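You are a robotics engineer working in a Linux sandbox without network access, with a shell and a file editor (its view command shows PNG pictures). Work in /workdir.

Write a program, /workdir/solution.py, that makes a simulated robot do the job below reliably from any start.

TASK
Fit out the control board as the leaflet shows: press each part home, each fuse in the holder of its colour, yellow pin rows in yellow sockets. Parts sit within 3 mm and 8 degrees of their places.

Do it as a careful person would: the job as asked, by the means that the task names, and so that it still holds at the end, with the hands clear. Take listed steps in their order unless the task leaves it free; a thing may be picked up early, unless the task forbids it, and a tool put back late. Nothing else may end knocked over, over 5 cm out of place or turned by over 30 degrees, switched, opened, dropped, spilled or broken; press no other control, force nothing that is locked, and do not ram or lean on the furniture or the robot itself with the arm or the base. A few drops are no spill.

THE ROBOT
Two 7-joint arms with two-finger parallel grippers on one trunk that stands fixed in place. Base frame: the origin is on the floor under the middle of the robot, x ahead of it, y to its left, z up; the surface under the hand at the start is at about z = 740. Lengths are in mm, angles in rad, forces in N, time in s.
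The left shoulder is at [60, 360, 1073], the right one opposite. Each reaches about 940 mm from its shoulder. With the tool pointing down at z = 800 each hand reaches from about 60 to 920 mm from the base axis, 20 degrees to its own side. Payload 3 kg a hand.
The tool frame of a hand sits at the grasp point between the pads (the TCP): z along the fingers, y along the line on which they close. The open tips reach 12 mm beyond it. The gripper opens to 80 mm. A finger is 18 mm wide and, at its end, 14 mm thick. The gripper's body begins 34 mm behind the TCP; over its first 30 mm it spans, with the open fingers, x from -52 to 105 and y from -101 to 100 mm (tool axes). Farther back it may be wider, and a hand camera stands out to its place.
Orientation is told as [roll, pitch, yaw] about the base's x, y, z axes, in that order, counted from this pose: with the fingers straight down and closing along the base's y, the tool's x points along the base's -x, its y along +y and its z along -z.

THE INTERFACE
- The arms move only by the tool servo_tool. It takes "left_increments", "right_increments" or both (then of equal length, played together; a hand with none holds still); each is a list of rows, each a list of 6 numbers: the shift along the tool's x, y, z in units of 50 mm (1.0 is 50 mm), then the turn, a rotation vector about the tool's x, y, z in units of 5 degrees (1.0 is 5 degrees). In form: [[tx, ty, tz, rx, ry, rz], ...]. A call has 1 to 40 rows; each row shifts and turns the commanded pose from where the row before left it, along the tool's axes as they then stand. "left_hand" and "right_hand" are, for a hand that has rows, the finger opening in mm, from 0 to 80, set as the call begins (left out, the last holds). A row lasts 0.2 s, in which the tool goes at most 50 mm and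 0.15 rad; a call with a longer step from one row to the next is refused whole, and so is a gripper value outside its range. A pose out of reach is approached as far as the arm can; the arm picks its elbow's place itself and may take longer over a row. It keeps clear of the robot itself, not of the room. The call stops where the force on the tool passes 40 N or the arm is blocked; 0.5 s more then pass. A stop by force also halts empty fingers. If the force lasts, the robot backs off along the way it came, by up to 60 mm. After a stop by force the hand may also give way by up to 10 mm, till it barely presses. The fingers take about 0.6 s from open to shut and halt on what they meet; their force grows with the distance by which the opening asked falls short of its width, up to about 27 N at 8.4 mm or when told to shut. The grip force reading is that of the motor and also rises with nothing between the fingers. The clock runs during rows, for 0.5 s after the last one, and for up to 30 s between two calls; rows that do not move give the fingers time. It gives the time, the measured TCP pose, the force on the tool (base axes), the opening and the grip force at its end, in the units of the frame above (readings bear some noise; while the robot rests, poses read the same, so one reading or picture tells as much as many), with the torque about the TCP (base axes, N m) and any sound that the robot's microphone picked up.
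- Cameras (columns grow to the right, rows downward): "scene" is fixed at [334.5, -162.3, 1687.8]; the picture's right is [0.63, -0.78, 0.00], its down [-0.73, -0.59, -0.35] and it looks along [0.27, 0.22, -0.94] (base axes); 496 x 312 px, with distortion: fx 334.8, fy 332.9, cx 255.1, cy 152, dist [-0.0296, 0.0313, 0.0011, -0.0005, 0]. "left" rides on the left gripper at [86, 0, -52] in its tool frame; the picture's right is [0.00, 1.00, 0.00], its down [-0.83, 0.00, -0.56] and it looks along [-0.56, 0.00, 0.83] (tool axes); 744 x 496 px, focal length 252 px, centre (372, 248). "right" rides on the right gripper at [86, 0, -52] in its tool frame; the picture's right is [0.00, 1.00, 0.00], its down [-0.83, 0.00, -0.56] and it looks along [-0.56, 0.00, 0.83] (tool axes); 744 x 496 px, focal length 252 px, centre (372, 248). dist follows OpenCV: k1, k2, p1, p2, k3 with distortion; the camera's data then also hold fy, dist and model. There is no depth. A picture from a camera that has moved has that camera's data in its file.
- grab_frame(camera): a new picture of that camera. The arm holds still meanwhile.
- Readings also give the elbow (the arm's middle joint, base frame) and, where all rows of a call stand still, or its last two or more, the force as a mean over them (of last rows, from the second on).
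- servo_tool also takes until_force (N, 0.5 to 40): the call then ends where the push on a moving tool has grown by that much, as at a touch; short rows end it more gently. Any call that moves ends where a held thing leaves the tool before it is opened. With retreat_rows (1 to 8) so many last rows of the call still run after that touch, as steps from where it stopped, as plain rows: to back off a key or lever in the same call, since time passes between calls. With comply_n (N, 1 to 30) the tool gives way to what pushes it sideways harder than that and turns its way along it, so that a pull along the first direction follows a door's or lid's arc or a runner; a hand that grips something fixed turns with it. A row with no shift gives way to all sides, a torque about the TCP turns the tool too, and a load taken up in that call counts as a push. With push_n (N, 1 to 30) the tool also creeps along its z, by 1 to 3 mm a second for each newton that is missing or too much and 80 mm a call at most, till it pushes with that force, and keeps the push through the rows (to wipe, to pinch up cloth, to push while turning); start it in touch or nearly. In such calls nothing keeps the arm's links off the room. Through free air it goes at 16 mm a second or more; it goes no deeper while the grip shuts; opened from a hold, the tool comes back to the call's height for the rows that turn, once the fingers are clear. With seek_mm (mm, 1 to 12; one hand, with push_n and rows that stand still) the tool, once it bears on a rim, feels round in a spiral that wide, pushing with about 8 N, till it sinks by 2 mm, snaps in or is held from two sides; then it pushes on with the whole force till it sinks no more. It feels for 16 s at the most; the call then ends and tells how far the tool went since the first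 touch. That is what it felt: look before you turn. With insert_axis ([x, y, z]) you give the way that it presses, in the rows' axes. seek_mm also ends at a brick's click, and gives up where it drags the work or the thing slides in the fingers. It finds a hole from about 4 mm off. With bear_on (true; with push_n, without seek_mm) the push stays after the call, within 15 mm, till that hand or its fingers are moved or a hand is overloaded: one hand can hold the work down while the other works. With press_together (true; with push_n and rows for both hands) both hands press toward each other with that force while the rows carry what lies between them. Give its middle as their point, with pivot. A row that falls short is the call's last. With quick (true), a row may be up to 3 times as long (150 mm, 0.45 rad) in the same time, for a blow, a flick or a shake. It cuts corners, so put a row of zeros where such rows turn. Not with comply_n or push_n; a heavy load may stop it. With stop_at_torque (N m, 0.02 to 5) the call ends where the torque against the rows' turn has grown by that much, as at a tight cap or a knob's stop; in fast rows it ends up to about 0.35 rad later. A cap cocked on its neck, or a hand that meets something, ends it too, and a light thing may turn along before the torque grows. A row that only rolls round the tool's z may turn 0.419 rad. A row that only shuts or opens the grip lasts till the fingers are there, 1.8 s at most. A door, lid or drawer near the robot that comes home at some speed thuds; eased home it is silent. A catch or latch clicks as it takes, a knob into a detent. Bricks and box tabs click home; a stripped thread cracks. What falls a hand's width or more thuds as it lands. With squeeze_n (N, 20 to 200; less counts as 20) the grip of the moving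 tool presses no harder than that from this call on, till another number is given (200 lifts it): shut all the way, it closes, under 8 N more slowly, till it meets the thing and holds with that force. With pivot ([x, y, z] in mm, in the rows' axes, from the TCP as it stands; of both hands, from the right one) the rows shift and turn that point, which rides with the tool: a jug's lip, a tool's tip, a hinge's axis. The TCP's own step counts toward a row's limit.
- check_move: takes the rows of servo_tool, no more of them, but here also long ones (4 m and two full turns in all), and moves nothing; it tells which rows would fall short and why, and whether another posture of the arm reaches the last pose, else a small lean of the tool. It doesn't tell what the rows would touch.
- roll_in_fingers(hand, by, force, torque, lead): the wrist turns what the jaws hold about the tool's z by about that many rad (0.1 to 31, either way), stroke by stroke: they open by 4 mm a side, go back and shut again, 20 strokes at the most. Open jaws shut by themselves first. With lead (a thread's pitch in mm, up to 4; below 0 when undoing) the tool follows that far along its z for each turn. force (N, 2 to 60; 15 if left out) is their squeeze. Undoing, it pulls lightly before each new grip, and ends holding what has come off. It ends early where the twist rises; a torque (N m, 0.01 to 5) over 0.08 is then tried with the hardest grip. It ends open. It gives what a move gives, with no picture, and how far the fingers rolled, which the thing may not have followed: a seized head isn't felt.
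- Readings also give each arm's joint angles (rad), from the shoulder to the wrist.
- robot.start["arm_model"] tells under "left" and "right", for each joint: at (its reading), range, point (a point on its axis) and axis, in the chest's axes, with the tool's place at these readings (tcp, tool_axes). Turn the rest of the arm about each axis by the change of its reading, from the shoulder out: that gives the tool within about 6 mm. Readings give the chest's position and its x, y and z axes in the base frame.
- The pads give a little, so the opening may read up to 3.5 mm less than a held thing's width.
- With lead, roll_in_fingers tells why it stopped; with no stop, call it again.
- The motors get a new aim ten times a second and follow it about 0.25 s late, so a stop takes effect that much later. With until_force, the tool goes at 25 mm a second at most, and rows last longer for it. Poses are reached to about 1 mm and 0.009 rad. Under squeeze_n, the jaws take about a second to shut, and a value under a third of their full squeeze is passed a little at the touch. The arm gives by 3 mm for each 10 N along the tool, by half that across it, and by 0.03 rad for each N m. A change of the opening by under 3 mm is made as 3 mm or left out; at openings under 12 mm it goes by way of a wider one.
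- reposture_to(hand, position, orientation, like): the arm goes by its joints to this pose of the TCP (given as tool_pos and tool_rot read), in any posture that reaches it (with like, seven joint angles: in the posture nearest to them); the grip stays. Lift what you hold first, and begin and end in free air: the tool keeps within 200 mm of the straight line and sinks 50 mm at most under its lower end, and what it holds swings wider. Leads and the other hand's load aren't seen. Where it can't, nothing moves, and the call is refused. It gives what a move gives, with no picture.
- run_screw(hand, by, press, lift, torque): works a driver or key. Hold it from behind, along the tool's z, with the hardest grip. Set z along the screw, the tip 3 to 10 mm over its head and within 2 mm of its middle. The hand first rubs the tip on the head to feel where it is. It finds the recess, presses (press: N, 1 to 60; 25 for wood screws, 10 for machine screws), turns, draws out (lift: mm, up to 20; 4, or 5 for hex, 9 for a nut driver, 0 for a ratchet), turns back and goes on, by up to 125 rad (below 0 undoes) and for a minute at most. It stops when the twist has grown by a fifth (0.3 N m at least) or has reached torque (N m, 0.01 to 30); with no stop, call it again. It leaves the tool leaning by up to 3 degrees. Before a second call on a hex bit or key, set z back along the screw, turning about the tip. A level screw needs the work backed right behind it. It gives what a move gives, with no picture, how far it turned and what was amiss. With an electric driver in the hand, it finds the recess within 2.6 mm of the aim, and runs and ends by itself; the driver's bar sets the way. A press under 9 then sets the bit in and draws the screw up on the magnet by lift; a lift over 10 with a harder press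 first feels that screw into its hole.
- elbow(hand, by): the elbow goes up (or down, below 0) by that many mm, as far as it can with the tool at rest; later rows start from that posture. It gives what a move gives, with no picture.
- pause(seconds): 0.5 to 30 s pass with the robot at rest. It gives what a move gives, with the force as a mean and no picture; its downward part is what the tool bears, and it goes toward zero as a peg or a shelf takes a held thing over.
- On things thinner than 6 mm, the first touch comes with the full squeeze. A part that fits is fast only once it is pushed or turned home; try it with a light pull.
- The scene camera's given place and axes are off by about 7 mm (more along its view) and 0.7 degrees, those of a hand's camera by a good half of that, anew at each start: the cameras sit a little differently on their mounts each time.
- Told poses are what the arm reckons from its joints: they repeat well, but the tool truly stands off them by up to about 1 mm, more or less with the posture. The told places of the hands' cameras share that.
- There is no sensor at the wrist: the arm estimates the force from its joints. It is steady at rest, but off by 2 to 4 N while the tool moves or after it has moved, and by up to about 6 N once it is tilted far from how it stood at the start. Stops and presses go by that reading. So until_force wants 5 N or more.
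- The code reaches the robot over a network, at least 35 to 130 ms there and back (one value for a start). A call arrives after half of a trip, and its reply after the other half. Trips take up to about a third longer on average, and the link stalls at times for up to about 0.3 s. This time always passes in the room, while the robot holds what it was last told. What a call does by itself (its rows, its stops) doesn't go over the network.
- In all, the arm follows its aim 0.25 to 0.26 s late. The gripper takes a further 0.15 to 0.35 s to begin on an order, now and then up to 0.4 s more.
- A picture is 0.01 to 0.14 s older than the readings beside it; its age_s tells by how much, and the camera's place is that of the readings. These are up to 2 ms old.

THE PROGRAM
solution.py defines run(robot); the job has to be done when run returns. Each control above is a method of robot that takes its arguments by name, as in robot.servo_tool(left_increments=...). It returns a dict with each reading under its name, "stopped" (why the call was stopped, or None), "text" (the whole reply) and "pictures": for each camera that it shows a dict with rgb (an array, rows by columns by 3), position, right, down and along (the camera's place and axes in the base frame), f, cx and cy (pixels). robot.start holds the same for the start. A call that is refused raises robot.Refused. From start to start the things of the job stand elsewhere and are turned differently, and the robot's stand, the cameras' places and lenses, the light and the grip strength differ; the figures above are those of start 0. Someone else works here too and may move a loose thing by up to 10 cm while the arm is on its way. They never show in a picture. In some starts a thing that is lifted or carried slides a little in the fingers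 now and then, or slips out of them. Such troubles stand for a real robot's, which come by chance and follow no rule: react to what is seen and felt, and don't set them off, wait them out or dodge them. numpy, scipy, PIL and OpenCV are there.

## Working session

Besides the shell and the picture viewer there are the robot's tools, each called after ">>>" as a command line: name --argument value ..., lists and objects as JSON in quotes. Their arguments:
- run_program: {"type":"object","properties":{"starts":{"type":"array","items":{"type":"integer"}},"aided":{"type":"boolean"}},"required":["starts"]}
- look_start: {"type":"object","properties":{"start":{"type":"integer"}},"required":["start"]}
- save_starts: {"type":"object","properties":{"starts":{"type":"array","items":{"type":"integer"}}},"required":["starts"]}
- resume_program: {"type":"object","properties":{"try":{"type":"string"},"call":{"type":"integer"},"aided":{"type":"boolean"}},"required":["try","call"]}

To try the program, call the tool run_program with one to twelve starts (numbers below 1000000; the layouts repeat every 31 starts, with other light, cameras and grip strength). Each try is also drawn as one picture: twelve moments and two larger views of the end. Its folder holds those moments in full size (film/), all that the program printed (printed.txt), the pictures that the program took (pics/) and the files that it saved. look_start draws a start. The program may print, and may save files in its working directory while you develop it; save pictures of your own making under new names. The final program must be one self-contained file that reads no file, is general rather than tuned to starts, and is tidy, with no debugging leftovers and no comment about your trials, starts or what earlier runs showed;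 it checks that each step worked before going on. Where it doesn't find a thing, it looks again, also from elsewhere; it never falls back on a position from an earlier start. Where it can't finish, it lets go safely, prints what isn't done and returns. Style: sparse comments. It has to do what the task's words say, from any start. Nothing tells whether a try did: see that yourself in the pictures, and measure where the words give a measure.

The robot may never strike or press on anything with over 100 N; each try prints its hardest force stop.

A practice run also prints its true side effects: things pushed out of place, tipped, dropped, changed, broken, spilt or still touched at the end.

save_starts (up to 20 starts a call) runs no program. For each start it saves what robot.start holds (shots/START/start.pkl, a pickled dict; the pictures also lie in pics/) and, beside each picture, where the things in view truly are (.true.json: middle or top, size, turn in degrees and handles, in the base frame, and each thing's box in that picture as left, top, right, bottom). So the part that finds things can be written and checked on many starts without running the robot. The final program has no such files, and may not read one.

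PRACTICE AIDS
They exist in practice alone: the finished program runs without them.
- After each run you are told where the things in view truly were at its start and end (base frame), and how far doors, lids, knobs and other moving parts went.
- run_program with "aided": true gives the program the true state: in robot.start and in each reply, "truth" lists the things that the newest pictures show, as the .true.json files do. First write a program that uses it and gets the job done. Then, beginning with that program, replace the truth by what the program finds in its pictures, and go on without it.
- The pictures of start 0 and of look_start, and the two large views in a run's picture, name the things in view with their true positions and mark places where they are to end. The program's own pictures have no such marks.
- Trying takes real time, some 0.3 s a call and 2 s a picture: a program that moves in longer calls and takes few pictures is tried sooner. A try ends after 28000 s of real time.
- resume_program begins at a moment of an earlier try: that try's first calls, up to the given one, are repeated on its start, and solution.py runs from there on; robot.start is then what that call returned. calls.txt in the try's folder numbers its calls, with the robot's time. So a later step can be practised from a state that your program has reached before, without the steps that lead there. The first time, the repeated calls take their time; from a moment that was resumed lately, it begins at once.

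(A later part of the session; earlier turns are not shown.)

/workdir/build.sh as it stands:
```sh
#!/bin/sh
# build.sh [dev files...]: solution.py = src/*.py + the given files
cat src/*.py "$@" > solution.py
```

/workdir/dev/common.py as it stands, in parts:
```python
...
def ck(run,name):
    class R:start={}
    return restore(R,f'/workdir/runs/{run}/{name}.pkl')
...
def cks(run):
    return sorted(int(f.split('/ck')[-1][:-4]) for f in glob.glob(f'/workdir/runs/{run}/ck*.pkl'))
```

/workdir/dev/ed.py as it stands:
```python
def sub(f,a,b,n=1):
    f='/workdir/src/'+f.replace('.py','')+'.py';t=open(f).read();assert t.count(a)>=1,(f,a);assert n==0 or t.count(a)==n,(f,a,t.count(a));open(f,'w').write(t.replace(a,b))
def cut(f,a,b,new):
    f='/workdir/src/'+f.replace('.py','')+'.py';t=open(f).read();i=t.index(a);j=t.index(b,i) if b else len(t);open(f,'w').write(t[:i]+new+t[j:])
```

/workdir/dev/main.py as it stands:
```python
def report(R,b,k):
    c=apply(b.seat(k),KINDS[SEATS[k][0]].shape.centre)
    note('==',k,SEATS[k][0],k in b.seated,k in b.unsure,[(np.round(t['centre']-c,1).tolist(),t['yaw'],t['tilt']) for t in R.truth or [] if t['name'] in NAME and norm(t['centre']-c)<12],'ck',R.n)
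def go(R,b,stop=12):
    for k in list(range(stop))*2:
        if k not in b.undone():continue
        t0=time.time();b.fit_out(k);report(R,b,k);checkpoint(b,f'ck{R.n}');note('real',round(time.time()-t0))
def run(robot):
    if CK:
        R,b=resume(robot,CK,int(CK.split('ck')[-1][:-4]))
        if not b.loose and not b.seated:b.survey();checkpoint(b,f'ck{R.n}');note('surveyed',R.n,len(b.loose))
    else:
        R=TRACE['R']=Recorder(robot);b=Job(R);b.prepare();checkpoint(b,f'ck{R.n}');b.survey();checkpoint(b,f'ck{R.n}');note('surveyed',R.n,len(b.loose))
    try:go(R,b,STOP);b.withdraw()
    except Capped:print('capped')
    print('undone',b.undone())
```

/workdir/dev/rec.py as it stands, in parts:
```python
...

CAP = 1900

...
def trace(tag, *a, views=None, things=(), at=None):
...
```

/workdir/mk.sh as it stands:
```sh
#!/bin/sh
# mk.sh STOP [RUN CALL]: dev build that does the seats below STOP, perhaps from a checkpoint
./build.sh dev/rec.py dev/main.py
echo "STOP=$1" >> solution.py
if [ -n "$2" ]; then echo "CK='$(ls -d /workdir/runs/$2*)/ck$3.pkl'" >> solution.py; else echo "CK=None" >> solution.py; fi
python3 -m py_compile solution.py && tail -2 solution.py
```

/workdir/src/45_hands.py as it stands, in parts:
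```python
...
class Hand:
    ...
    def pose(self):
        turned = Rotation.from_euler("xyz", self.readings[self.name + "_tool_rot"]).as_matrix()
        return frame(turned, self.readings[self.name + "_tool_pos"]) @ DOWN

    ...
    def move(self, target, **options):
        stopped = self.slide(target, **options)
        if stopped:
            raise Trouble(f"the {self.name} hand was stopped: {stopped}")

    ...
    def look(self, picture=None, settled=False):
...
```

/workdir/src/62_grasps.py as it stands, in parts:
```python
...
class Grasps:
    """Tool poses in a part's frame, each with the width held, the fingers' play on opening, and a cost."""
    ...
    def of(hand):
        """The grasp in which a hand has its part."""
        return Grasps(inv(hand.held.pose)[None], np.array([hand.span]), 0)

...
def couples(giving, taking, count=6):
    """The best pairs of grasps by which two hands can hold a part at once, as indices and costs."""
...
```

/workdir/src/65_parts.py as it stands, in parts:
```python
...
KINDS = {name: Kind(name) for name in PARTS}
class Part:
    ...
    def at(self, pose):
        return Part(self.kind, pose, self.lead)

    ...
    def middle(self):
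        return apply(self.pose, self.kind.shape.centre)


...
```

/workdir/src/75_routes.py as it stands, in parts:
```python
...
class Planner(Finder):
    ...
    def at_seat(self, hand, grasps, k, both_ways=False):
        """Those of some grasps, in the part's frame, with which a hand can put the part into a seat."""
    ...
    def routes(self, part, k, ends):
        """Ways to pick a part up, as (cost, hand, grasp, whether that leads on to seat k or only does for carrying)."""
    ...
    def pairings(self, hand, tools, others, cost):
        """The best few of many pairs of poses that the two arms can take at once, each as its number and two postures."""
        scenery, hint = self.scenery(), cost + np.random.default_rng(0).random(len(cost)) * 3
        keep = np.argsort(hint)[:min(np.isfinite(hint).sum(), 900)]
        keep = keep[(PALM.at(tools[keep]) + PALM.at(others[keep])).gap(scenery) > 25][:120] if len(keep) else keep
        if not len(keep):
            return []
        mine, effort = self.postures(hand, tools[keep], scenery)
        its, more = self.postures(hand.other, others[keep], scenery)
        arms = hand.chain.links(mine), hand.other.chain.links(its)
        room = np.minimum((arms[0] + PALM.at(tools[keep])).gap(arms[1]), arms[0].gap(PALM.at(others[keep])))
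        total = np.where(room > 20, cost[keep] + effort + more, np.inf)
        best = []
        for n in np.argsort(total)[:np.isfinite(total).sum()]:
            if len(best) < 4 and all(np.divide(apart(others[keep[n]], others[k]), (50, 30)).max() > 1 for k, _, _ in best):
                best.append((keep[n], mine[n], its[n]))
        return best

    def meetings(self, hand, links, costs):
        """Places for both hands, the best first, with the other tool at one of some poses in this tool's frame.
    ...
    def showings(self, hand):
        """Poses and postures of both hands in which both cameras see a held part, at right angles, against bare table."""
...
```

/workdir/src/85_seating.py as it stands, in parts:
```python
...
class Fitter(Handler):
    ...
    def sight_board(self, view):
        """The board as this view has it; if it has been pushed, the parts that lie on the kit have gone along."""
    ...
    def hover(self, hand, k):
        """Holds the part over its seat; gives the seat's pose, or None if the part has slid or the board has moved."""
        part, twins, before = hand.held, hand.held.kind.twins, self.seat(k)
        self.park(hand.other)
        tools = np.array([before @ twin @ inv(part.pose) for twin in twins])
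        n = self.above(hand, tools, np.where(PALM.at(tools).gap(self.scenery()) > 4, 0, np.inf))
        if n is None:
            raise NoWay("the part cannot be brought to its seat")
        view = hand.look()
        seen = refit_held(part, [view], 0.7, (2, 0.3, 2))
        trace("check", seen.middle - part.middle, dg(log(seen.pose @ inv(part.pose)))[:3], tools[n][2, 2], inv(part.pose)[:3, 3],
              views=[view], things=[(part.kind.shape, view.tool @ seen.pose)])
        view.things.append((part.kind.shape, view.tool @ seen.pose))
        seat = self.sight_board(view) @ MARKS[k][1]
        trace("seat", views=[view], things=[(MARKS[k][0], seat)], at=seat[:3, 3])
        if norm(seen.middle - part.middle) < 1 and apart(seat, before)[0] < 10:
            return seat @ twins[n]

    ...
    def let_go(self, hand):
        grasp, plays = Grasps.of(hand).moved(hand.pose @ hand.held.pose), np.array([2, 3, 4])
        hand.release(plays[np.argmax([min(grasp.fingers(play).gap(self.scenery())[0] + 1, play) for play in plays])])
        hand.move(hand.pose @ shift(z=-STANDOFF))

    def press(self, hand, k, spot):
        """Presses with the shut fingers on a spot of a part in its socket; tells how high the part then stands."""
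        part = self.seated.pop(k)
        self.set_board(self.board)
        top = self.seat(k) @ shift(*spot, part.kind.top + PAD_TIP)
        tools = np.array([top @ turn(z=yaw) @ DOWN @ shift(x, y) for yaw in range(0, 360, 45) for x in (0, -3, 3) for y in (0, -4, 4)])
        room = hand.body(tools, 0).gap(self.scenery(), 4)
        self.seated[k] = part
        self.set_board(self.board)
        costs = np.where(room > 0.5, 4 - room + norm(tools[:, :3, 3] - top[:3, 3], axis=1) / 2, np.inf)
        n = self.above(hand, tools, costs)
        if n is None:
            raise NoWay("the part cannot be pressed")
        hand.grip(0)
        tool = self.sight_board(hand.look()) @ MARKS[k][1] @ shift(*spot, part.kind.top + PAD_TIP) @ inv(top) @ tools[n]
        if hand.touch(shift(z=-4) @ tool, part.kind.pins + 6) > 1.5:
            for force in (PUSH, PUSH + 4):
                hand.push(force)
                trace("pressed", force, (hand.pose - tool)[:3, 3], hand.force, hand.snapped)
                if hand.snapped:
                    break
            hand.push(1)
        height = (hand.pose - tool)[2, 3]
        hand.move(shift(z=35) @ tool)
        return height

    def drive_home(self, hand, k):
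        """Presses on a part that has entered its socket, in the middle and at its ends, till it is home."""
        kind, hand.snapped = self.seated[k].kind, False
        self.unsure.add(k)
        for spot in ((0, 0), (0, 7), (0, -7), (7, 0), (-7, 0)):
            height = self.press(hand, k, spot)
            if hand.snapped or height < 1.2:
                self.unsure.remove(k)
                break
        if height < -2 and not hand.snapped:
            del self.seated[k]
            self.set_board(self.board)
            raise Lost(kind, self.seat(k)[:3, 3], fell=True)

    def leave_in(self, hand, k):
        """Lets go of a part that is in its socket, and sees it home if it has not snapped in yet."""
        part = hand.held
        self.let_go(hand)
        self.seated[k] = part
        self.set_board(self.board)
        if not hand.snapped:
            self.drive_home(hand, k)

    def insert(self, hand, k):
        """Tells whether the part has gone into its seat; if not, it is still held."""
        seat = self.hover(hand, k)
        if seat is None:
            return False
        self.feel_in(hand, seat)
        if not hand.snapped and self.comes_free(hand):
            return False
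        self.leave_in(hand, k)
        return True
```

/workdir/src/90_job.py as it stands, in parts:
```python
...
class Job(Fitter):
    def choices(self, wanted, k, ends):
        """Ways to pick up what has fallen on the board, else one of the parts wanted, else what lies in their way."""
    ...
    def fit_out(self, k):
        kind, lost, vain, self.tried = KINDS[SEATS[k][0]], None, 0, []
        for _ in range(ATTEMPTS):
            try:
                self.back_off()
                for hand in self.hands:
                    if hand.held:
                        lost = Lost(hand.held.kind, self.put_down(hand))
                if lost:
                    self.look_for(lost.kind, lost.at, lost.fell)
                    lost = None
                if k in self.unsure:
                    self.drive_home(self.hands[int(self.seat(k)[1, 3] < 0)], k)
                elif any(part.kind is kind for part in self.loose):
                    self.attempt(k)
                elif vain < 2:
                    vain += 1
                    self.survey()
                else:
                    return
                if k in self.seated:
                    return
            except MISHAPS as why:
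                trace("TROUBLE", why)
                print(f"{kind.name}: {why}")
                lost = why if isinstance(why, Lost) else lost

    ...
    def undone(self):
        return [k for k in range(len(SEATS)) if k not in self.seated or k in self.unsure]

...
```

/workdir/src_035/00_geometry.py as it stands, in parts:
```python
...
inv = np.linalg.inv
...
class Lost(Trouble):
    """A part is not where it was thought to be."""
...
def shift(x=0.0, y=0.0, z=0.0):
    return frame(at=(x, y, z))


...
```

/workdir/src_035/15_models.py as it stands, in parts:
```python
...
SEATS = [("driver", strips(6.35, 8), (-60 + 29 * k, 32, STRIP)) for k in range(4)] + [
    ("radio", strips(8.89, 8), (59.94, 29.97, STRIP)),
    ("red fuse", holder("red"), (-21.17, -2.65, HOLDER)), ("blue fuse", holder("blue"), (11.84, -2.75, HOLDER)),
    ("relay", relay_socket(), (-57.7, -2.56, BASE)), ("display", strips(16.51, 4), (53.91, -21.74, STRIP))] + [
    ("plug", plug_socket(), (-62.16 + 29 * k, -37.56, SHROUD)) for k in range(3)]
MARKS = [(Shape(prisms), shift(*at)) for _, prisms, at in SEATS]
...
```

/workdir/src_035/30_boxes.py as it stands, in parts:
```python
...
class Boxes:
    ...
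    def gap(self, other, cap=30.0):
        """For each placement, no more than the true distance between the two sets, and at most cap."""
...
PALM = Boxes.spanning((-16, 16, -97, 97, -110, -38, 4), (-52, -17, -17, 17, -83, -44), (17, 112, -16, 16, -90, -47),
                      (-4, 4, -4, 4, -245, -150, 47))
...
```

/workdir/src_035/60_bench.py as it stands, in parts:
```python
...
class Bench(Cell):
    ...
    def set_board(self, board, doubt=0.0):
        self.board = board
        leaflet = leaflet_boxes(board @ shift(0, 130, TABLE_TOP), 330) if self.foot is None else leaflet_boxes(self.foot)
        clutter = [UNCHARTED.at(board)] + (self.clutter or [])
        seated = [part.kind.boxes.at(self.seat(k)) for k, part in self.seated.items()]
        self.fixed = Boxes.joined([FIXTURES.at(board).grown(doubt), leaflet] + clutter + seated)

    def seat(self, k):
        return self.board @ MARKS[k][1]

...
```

```bash
cd /workdir; cat runs/038_start0/trace.txt | cut -c1-200
```

```text
1254 board [ 0.42  0.04 -0.   -0.32 -0.96  1.05] [0.46]
1256 pressed 30.0 [ 0.18 -0.11 -0.75] [ 2.4 -2.2 28.9] False
1258 pressed 34.0 [ 0.08 -0.11 -0.75] [ 1.5 -1.  33.1] False
1262 board [ 0.44  0.12 -0.1   0.12 -0.41  0.94] [0.71]
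fit [ 0.11 -0.38  0.12  0.53 -0.54 -0.62]
1262 after (0, 0) -0.85 | true [-0.6 -0.   0.6] 1.0
== 8 display True False [([-0.0, -0.1, 0.8], -90.0, 1)] ck 1262
1266 board [ 0.46  0.22 -0.07  0.16 -0.35  0.94] [0.67]
1268 pressed 30.0 [ 0.19  0.33 -0.62] [ 1.  -2.9 29.2] False
1270 pressed 34.0 [ 0.19  0.33 -0.62] [ 1.9 -3.9 32.5] False
1274 board [ 0.38  0.24  0.    0.06 -0.23  0.96] [0.72]
fit [ 0.92  0.69 -0.35  0.26 -0.32 -0.49]
1274 after (0, 7) -0.42 | true [-0.7  0.1  0.5] 0.0
== 8 display True False [([0.1, 0.0, 0.8], -90.0, 0)] ck 1274
1278 board [ 0.41  0.12 -0.02 -0.16 -0.05  0.77] [0.83]
1280 pressed 30.0 [-0.59  0.37 -0.56] [ 0.6 -1.9 31. ] False
1282 pressed 34.0 [-0.79  0.37 -0.56] [ 2.4 -3.  31.7] False
1286 board [ 0.36  0.03 -0.02 -0.11 -0.35  0.83] [0.66]
fit [ 0.67  0.42 -0.3   0.4  -0.4  -0.65]
1286 after (0, -7) -0.26 | true [-0.7  0.2  0.4] 1.0
== 8 display True False [([0.3, -0.1, 0.8], -90.0, 1)] ck 1286
```

```bash
cd /workdir; cat > /tmp/e.py <<'EOF'
exec(open('/workdir/dev/ed.py').read())
cut('85_seating','    def drive_home','    def insert','''    def drive_home(self, hand, k):
        """Presses on a part that has entered its socket, in the middle and if need be at its ends, till it is home."""
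        kind = self.seated[k].kind
        for spot in ((0, 0), (0, 7), (0, -7), (7, 0), (-7, 0)):
            height = self.press(hand, k, spot)
            if hand.snapped or height < 1.2:
                self.unsure.discard(k)
                break
        if height < -2 and not hand.snapped:
            del self.seated[k]
            self.set_board(self.board)
            raise Lost(kind, self.seat(k)[:3, 3], fell=True)

    def leave_in(self, hand, k):
        """Lets go of a part that is in its socket and presses it flat."""
        part = hand.held
        self.let_go(hand)
        self.seated[k] = part
        self.set_board(self.board)
        if not hand.snapped:
            self.unsure.add(k)
        self.drive_home(hand, k)

''')
sub('85_seating','''        tool = self.sight_board(hand.look()) @ MARKS''','''        view = hand.look()
        trace("before", views=[view], things=[(part.kind.shape, self.seat(k))])
        tool = self.sight_board(view) @ MARKS''')
sub('85_seating','''        hand.move(shift(z=35) @ tool)
        return height''','''        hand.move(shift(z=35) @ tool)
        trace("after", height, views=[hand.look()], things=[(part.kind.shape, self.seat(k))])
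        return height''')
sub('90_job','''                if k in self.unsure:
                    self.drive_home(self.hands[int(self.seat(k)[1, 3] < 0)], k)
                elif any(''','''                if k in self.unsure:
                    hand = self.hands[int(self.seat(k)[1, 3] < 0)]
                    hand.snapped = False
                    self.drive_home(hand, k)
                elif k in self.seated:
                    return
                elif any(''')
sub('90_job','''                print(f"{kind.name}: {why}")
''','')
EOF
python3 /tmp/e.py; cat dev/t_why.py
```

```text
exec(open('/workdir/dev/common.py').read())
run,n,name,x,y=sys.argv[1],sys.argv[2],sys.argv[3],float(sys.argv[4]),float(sys.argv[5])
b=ck(run,'ck'+n)
print('foot',b.foot is not None and (b.foot[:3,3].round(),np.degrees(np.arctan2(b.foot[1,0],b.foot[0,0])).round(1)),'board',b.board[:3,3].round())
print([(p.kind.name,p.middle.round()) for p in b.loose])
print([ (c.poses[:,:3,3].round(),c.sizes.round()) for c in b.clutter])
P=min(b.loose,key=lambda p:norm(p.middle[:2]-(x,y)));print(P.kind.name,P.middle,P.pose)
obs=b.scenery(P)
for nm,G in (('fine',P.kind.grasps.moved(P.pose)),('rough',rough_grasps(P.kind,P.pose))):
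    g=G[G.pose[:,2,2]<-.6];gap=g.fingers(1.5).gap(obs,3);g2=g[gap>.1]
    print(nm,len(G),'down',len(g),'fingers',len(g2),'best gap',gap.max(initial=-99))
    if not len(g2):continue
    g2+=g2.moved(np.eye(4),turn(z=180))
    gap=np.minimum(*(PALM.at(g2.pose @ shift(z=-back)).gap(obs, 20) for back in (0, STANDOFF)));print(' palm ok',(gap>5).sum(),gap.max())
    r=with_room(G,obs)
    for h in b.hands:print(' ',h.name,len(b.within_reach(h,r,obs)))
me=P.kind.boxes.at(P.pose)
for i in range(len(obs.poses)):
    o=Boxes(obs.poses[i:i+1],obs.sizes[i:i+1]);g=me.gap(o)
    if g<22:print(i,round(float(g),1),apply(inv(b.board),obs.poses[i,:3,3]).round(),obs.sizes[i].round(1))
print(apply(inv(b.board),P.middle))
```

```bash
cd /workdir; export OMP_NUM_THREADS=1; for s in 0 3 4 6 17; do echo start $s; grep '^==' runs/035_start$s/trace.txt | grep -v 'True False' | cut -c1-80; ls runs/035_start$s/ck* | sed 's/.*ck//;s/.pkl//' | sort -n | tr '\n' ' '; echo; done
cat > dev/t_sane.py <<'EOF'
exec(open('/workdir/dev/common.py').read())
def one(a):
    run,n=a;b=ck(run,f'ck{n}');out=[f'{run} ck{n} board {b.board[:3,3].round()} undone {b.undone()} loose {[(p.kind.name,p.middle.round().tolist()) for p in b.loose]}']
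    for p in b.loose:p.kind=KINDS[p.kind.name]
    for k in b.undone()[:3]:
        t0=time.time();kind=KINDS[SEATS[k][0]];wanted=[p for p in b.loose if p.kind is kind];b.tried=[]
        if not wanted:out.append(f' {k} none');continue
        ends={h:b.at_seat(h,kind.grasps,k,True) for h in b.hands}
        c=next(b.choices(wanted,k,ends),None)
        out.append(f' {k} {kind.name} ends {[len(e) for e in ends.values()]} '+('NO ROUTE' if c is None else f'{c[0].kind.name} {c[0].middle.round()} cost {c[1]:.1f} {c[2].name} w {c[3].width:.1f} z {c[3].pose[:3,2].round(2)} sound {c[4]}')+f' {time.time()-t0:.1f}s')
    return '\n'.join(out)
jobs=[(r,n) for r,ns in (('035_start3',(391,)),('035_start0',(822,984,1406))) for n in ns]+[(r,cks(r)[-1]) for r in('035_start3','035_start4','035_start6','035_start17')]
with Pool(2) as p:
    for o in p.imap(one,jobs):print(o)
EOF
timeout 550 python3 dev/t_sane.py 2>&1 | cut -c1-330
```

```text
start 0
== 2 driver False False [] ck 822
== 6 blue fuse False False [] ck 1066
68 207 311 362 822 862 913 984 1066 1220 1249 1300 1351 1406 
start 3
== 3 driver False False [] ck 508
== 5 red fuse False False [] ck 624
== 6 blue fuse False False [] ck 703
== 3 driver False False [] ck 1153
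== 5 red fuse False False [] ck 1235
59 211 258 313 391 508 541 624 703 756 787 841 892 966 1153 1235 1286 
start 4
== 3 driver False False [] ck 1516
59 203 298 404 997 1516 1668 
start 6
== 2 driver False False [] ck 456
== 3 driver False False [] ck 549
== 8 display True True [([0.2, -0.1, 1.9], -90.0, 1)] ck 1016
== 11 plug True True [([-0.5, 0.4, 0.8], -89.0, 0)] ck 1282
== 2 driver False False [] ck 1561
== 3 driver False False [] ck 1646
== 8 display True True [([0.8, 0.2, -0.1], -91.0, 1)] ck 1729
== 11 plug True True [([0.0, -0.0, 0.8], -90.0, 2)] ck 1813
61 211 258 339 456 549 658 710 763 810 1016 1064 1170 1282 1561 1646 1729 1813 
start 17
== 6 blue fuse False False [] ck 771
== 6 blue fuse False False [] ck 1153
59 203 286 338 436 514 563 638 771 819 851 905 955 1006 1153 
035_start3 ck391 board [705.  10. 766.] undone [3, 4, 5, 6, 7, 8, 9, 10, 11] loose [('plug', [744.0, -283.0, 746.0]), ('plug', [766.0, -227.0, 760.0]), ('blue fuse', [652.0, -191.0, 757.0]), ('red fuse', [834.0, -144.0, 743.0]), ('display', [805.0, 16.0, 761.0]), ('driver', [837.0, 34.0, 750.0]), ('radio', [775.0, 258.0, 762.0])
 3 driver ends [1101, 1342] driver [837.  34. 750.] cost 61.1 left w 25.7 z [0.48 0.79 0.37] sound False 3.1s
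 4 radio ends [838, 1402] radio [775. 258. 762.] cost 12.0 left w 25.4 z [ 0.  0. -1.] sound True 1.7s
 5 red fuse ends [4280, 4056] red fuse [ 834. -144.  743.] cost 59.2 right w 21.2 z [0.24 0.97 0.09] sound False 4.3s
035_start0 ck822 board [604.  60. 766.] undone [2, 3, 4, 5, 6, 7, 8, 9, 10, 11] loose [('plug', [510.0, -238.0, 746.0]), ('plug', [657.0, -234.0, 746.0]), ('blue fuse', [540.0, -142.0, 756.0]), ('red fuse', [723.0, -58.0, 741.0]), ('plug', [497.0, 190.0, 760.0]), ('display', [646.0, 198.0, 762.0]), ('radio', [682.0, 391.0, 746.0
 2 driver ends [180, 178] driver [626.  77. 784.] cost 56.4 right w 24.7 z [-0.4  -0.86  0.3 ] sound False 3.0s
 3 driver ends [2043, 2018] driver [626.  77. 784.] cost 56.4 right w 24.7 z [-0.4  -0.86  0.3 ] sound False 3.1s
 4 radio ends [1365, 1365] driver [626.  77. 784.] cost 56.4 right w 24.7 z [-0.4  -0.86  0.3 ] sound False 2.9s
035_start0 ck984 board [605.  60. 766.] undone [2, 6, 7, 8, 9, 10, 11] loose [('plug', [510.0, -238.0, 746.0]), ('plug', [657.0, -234.0, 746.0]), ('blue fuse', [542.0, -143.0, 756.0]), ('plug', [496.0, 189.0, 760.0]), ('display', [646.0, 198.0, 762.0]), ('relay', [575.0, -186.0, 761.0]), ('driver', [627.0, 77.0, 784.0])]
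 2 driver ends [179, 177] driver [627.  77. 784.] cost 56.3 left w 28.7 z [-0.4  -0.86  0.3 ] sound False 2.6s
 6 blue fuse ends [2894, 2894] driver [627.  77. 784.] cost 56.3 left w 28.7 z [-0.4  -0.86  0.3 ] sound False 4.1s
 7 relay ends [4396, 3300] driver [627.  77. 784.] cost 56.3 left w 28.7 z [-0.4  -0.86  0.3 ] sound False 4.7s
035_start0 ck1406 board [605.  61. 766.] undone [2, 6] loose [('driver', [627.0, 79.0, 784.0])]
 2 driver ends [180, 178] driver [627.  79. 784.] cost 57.4 left w 28.7 z [-0.18 -0.89  0.43] sound False 2.6s
 6 none
035_start3 ck1286 board [705.  10. 766.] undone [3, 5] loose []
 3 none
 5 none
035_start4 ck1668 board [705. -41. 766.] undone [3, 5, 6, 7, 8, 9, 10, 11] loose [('plug', [706.0, -296.0, 760.0]), ('plug', [811.0, -232.0, 760.0]), ('plug', [622.0, -226.0, 760.0]), ('red fuse', [838.0, -163.0, 742.0]), ('display', [811.0, 94.0, 761.0]), ('relay', [609.0, -301.0, 761.0]), ('blue fuse', [651.0, -193.0, 756.0])]
 3 none
 5 red fuse ends [3750, 4530] red fuse [ 838. -163.  742.] cost 58.4 right w 23.6 z [-0.23 -0.97  0.13] sound False 3.8s
 6 blue fuse ends [3398, 4738] blue fuse [ 651. -193.  756.] cost 28.7 right w 18.9 z [0. 1. 0.] sound True 3.8s
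035_start6 ck1813 board [652. -89. 766.] undone [2, 3, 8, 11] loose []
 2 none
 3 none
 8 none
035_start17 ck1153 board [704. -40. 766.] undone [6] loose []
 6 none
```

```bash
cd /workdir; export OMP_NUM_THREADS=1; cat > dev/t_sane2.py <<'EOF'
exec(open('/workdir/dev/common.py').read())
def one(run):
    b=ck(run,f'ck{cks(run)[1]}');out=[f'{run} board {b.board[:3,3].round()}']
    for h in b.hands:
        t0=time.time();s=b.showings(h)
        out.append(f' show {h.name} '+' '.join(f'{t[:3,3].round()}z{t[:3,2].round(1)}' for t,_,_,_ in s[:3])+f' {time.time()-t0:.1f}s')
    for k in (0,5,7,9):
        kind=KINDS[SEATS[k][0]];ends={h:b.at_seat(h,kind.grasps,k,True) for h in b.hands}
        for part in [p for p in b.loose if p.kind.name==kind.name][:1]:
            part.kind=kind
            ways=sorted(b.routes(part,k,ends),key=lambda w:w[0])
            cost,h,g,sound=ways[0];h.held,h.span=part.at(inv(g.pose)),g.width
            if len(b.at_seat(h,Grasps.of(h),k)):out.append(f' {kind.name} direct {cost:.1f}');h.held=None;continue
            pairs=couples(Grasps.of(h),ends[h.other]);takes=ends[h.other][[j for _,_,j in pairs]];t0=time.time()
            m=b.meetings(h,h.held.pose@takes.pose,[c for c,_,_ in pairs]);h.held=None
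            out.append(f' {kind.name} {cost:.1f} meet '+' '.join(f'{t[:3,3].round()}' for _,t,_,_ in m)+f' {time.time()-t0:.1f}s')
    return '\n'.join(out)
with Pool(2) as p:
    for o in p.imap(one,['035_start0','035_start6','035_start3','035_start17']):print(o)
EOF
timeout 550 python3 dev/t_sane2.py 2>&1 | cut -c1-250
```

```text
multiprocessing.pool.RemoteTraceback: 
"""
Traceback (most recent call last):
  File "/workdir/dev/t_sane2.py", line 12, in one
    cost,h,g,sound=ways[0];h.held,h.span=part.at(inv(g.pose)),g.width
                   ~~~~^^^
IndexError: list index out of range
"""

The above exception was the direct cause of the following exception:

Traceback (most recent call last):
  File "/workdir/dev/t_sane2.py", line 19, in <module>
    for o in p.imap(one,['035_start0','035_start6','035_start3','035_start17']):print(o)
             ~~~~~~^^^^^^^^^^^^^^^^^^^^^^^^^^^^^^^^^^^^^^^^^^^^^^^^^^^^^^^^^^^^
IndexError: list index out of range
```

```bash
cd /workdir; export OMP_NUM_THREADS=1; sed -i "s/            cost,h,g,sound=ways\[0\]/            if not ways:out.append(f' NO WAY {kind.name} {part.middle.round()}');continue\n            cost,h,g,sound=ways[0]/" dev/t_sane2.py; timeout 550 python3 dev/t_sane2.py 2>&1 | cut -c1-250
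```

```text
035_start0 board [604.  60. 766.]
 show left  0.1s
 show right  0.1s
 driver 14.5 meet [499.   0. 820.] [464.   0. 820.] [499. -70. 820.] [499.   0. 820.] 0.2s
 NO WAY red fuse [723. -58. 741.]
 relay 13.6 meet  0.1s
 plug 16.9 meet [499.  70. 820.] [499.  70. 820.] 0.1s
035_start6 board [655. -90. 766.]
 show left  0.2s
 show right [471. -68. 862.]z[ 0.7  0.6 -0.2] 0.1s
 driver 58.0 meet [550.   0. 855.] [550.  70. 855.] [550.  70. 855.] [515. -70. 855.] 0.2s
 red fuse 22.8 meet [550.  70. 820.] [480. -70. 820.] [480.  70. 820.] [480.  70. 820.] 0.2s
 relay 11.8 meet [515. -70. 820.] [515. -70. 820.] [515.   0. 820.] [515.  70. 820.] 0.1s
 plug 14.4 meet [515. -70. 820.] [515. -70. 820.] [515.   0. 820.] [480.   0. 820.] 0.1s
035_start3 board [705.  10. 766.]
 show left [496. -50. 862.]z[-0.5 -0.8 -0.2] [497. -51. 863.]z[-0.6 -0.8 -0.3] [496. -50. 862.]z[-0.5 -0.8 -0.2] 0.3s
 show right [484. -70. 862.]z[ 0.5  0.8 -0.2] [484. -70. 862.]z[ 0.5  0.8 -0.2] [496. -70. 862.]z[-0.5  0.9 -0.2] 0.3s
 driver 61.2 meet [530. -70. 855.] [600. -70. 855.] 0.1s
 red fuse 59.5 meet [565.   0. 855.] [530. -70. 855.] [530.  70. 855.] [565.   0. 855.] 0.2s
 relay 12.0 meet [565.  70. 820.] [565.   0. 820.] [565. -70. 820.] [490.   0. 820.] 0.2s
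 plug 15.3 meet [565.  70. 820.] [530.   0. 820.] [565.  70. 820.] [530. -70. 820.] 0.2s
035_start17 board [705. -40. 766.]
 show left [496.  70. 861.]z[-0.5 -0.9 -0.1] [496. -50. 861.]z[-0.5 -0.9 -0.1] [496. -50. 861.]z[-0.5 -0.9 -0.1] 0.2s
 show right [496.  50. 862.]z[-0.5  0.8 -0.2] [496. -70. 862.]z[-0.5  0.8 -0.2] [484. -70. 862.]z[ 0.5  0.9 -0.2] 0.3s
 driver 14.8 meet [530.   0. 820.] [530.  70. 820.] [530. -70. 820.] [530.   0. 820.] 0.3s
 red fuse 24.9 meet [565.  70. 820.] [565. -70. 820.] [530.  70. 820.] [530.   0. 820.] 0.2s
 relay 12.5 meet [565.  70. 820.] [565. -70. 820.] [530.  70. 820.] [530.   0. 820.] 0.2s
 plug 14.0 meet [565.   0. 820.] [565.  70. 820.] [530. -70. 820.] [565. -70. 820.] 0.3s
```

```bash
cd /workdir; export OMP_NUM_THREADS=1; cat > /tmp/e.py <<'EOF'
exec(open('/workdir/dev/ed.py').read())
sub('75_routes','''        keep = np.argsort(hint)[:min(np.isfinite(hint).sum(), 900)]
        keep = keep[(PALM.at(tools[keep]) + PALM.at(others[keep])).gap(scenery) > 25][:120] if len(keep) else keep
        if not len(keep):
''','''        order, keep = np.argsort(hint)[:np.isfinite(hint).sum()], []
        while len(order) and len(keep) < 400:
            batch, order = order[:1000], order[1000:]
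            keep += list(batch[(PALM.at(tools[batch]) + PALM.at(others[batch])).gap(scenery) > 25])
        keep = keep[:400]
        if not keep:
''')
EOF
python3 /tmp/e.py; timeout 550 python3 dev/t_sane2.py 2>&1 | cut -c1-250; python3 dev/t_why.py 035_start0 207 x 723 -58 | cut -c1-200
```

```text
035_start0 board [604.  60. 766.]
 show left [439.  67. 863.]z[-0.8 -0.6 -0.2] [439.  67. 863.]z[-0.8 -0.6 -0.2] [439. -53. 863.]z[-0.8 -0.6 -0.2] 2.5s
 show right [439.  53. 863.]z[-0.8  0.6 -0.2] [439.  53. 863.]z[-0.8  0.6 -0.2] [439. -67. 863.]z[-0.8  0.6 -0.2] 2.4s
 driver 14.5 meet [499.  70. 820.] [499.   0. 820.] [464.   0. 820.] [464.  70. 820.] 2.5s
 NO WAY red fuse [723. -58. 741.]
 relay 13.6 meet [499. -70. 855.] [499.   0. 855.] [499.   0. 855.] [499. -70. 855.] 2.3s
 plug 16.9 meet [464.   0. 820.] [464. -70. 820.] [499.   0. 820.] [499. -70. 820.] 2.5s
035_start6 board [655. -90. 766.]
 show left [446. -50. 862.]z[-0.5 -0.8 -0.1] [447.  69. 863.]z[-0.6 -0.8 -0.2] [490.  66. 863.]z[-0.8 -0.5 -0.2] 1.9s
 show right [489. -67. 863.]z[-0.8  0.6 -0.2] [489.  53. 863.]z[-0.8  0.6 -0.2] [489. -67. 863.]z[-0.8  0.6 -0.2] 1.8s
 driver 58.0 meet [550.  70. 855.] [550.   0. 855.] [515.   0. 855.] [515.   0. 855.] 1.8s
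 red fuse 22.8 meet [515. -70. 820.] [515.  70. 820.] [515. -70. 820.] [550.  70. 820.] 1.9s
 relay 11.8 meet [515. -70. 820.] [515.   0. 820.] [550.  70. 820.] [515.   0. 820.] 2.0s
 plug 14.4 meet [515. -70. 820.] [515.   0. 820.] [550.  70. 820.] [515. -70. 820.] 2.0s
035_start3 board [705.  10. 766.]
 show left [496. -50. 862.]z[-0.5 -0.8 -0.2] [496.  70. 862.]z[-0.5 -0.8 -0.2] [496. -50. 862.]z[-0.5 -0.8 -0.2] 2.2s
 show right [484. -70. 862.]z[ 0.5  0.8 -0.2] [484. -70. 862.]z[ 0.5  0.8 -0.2] [484. -70. 862.]z[ 0.5  0.8 -0.2] 2.3s
 driver 61.2 meet [565. -70. 855.] [565.  70. 855.] [565.  70. 855.] [530.   0. 855.] 2.4s
 red fuse 59.5 meet [565. -70. 855.] [565.   0. 855.] [565.  70. 855.] [565. -70. 855.] 2.4s
 relay 12.0 meet [565.   0. 820.] [565.   0. 820.] [530. -70. 820.] [565.  70. 820.] 2.4s
 plug 15.3 meet [565.   0. 820.] [565.   0. 820.] [530. -70. 820.] [565.  70. 820.] 2.1s
035_start17 board [705. -40. 766.]
 show left [496.  70. 861.]z[-0.5 -0.9 -0.1] [496. -50. 861.]z[-0.5 -0.9 -0.1] [496. -50. 861.]z[-0.5 -0.9 -0.1] 1.7s
 show right [496. -70. 862.]z[-0.5  0.8 -0.2] [496.  50. 862.]z[-0.5  0.8 -0.2] [496. -70. 862.]z[-0.5  0.8 -0.2] 1.7s
 driver 14.8 meet [530.   0. 820.] [530.  70. 820.] [530. -70. 820.] [530.   0. 820.] 1.9s
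 red fuse 24.9 meet [565.   0. 820.] [565. -70. 820.] [530. -70. 820.] [565.  70. 820.] 1.8s
 relay 12.5 meet [565. -70. 820.] [565.   0. 820.] [530. -70. 820.] [565.  70. 820.] 1.8s
 plug 14.0 meet [565.  70. 820.] [565.   0. 820.] [565.   0. 820.] [565.  70. 820.] 1.8s
foot (array([794.,  82., 740.]), -90.3) board [604.  60. 766.]
[('plug', array([ 510., -238.,  746.])), ('plug', array([ 657., -234.,  746.])), ('blue fuse', array([ 541., -142.,  756.])), ('red fuse', array([723., -58., 741.])), ('driver', array([710., -17., 761
[(array([[ 611., -475.,  755.]]), array([[144.,  76.,  15.,   0.]])), (array([[ 611., -475.,  810.]]), array([[94., 96., 70.,  0.]]))]
red fuse [723.24 -58.05 740.51] [[ -0.56   0.01   0.83 720.92]
 [  0.83  -0.08   0.56 -59.61]
 [  0.07   1.     0.03 740.42]
 [  0.     0.     0.     1.  ]]
fine 14307 down 1612 fingers 0 best gap -2.6091499261399633
rough 5758 down 5758 fingers 0 best gap -0.7247033530488372
0 -2.2 [   0.  140. -113.] [900.  560.   86.9   0. ]
1 -3.3 [   0.    0. -106.] [270.  110.   93.9   0. ]
[118.24 118.62 -25.65]
```

```bash
cd /workdir; sed -i 's/^CAP = 1900/CAP = 2100/' dev/rec.py; ./mk.sh 12; rm -rf src_039; cp -r src src_039
```

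```text
STOP=12
CK=None
```

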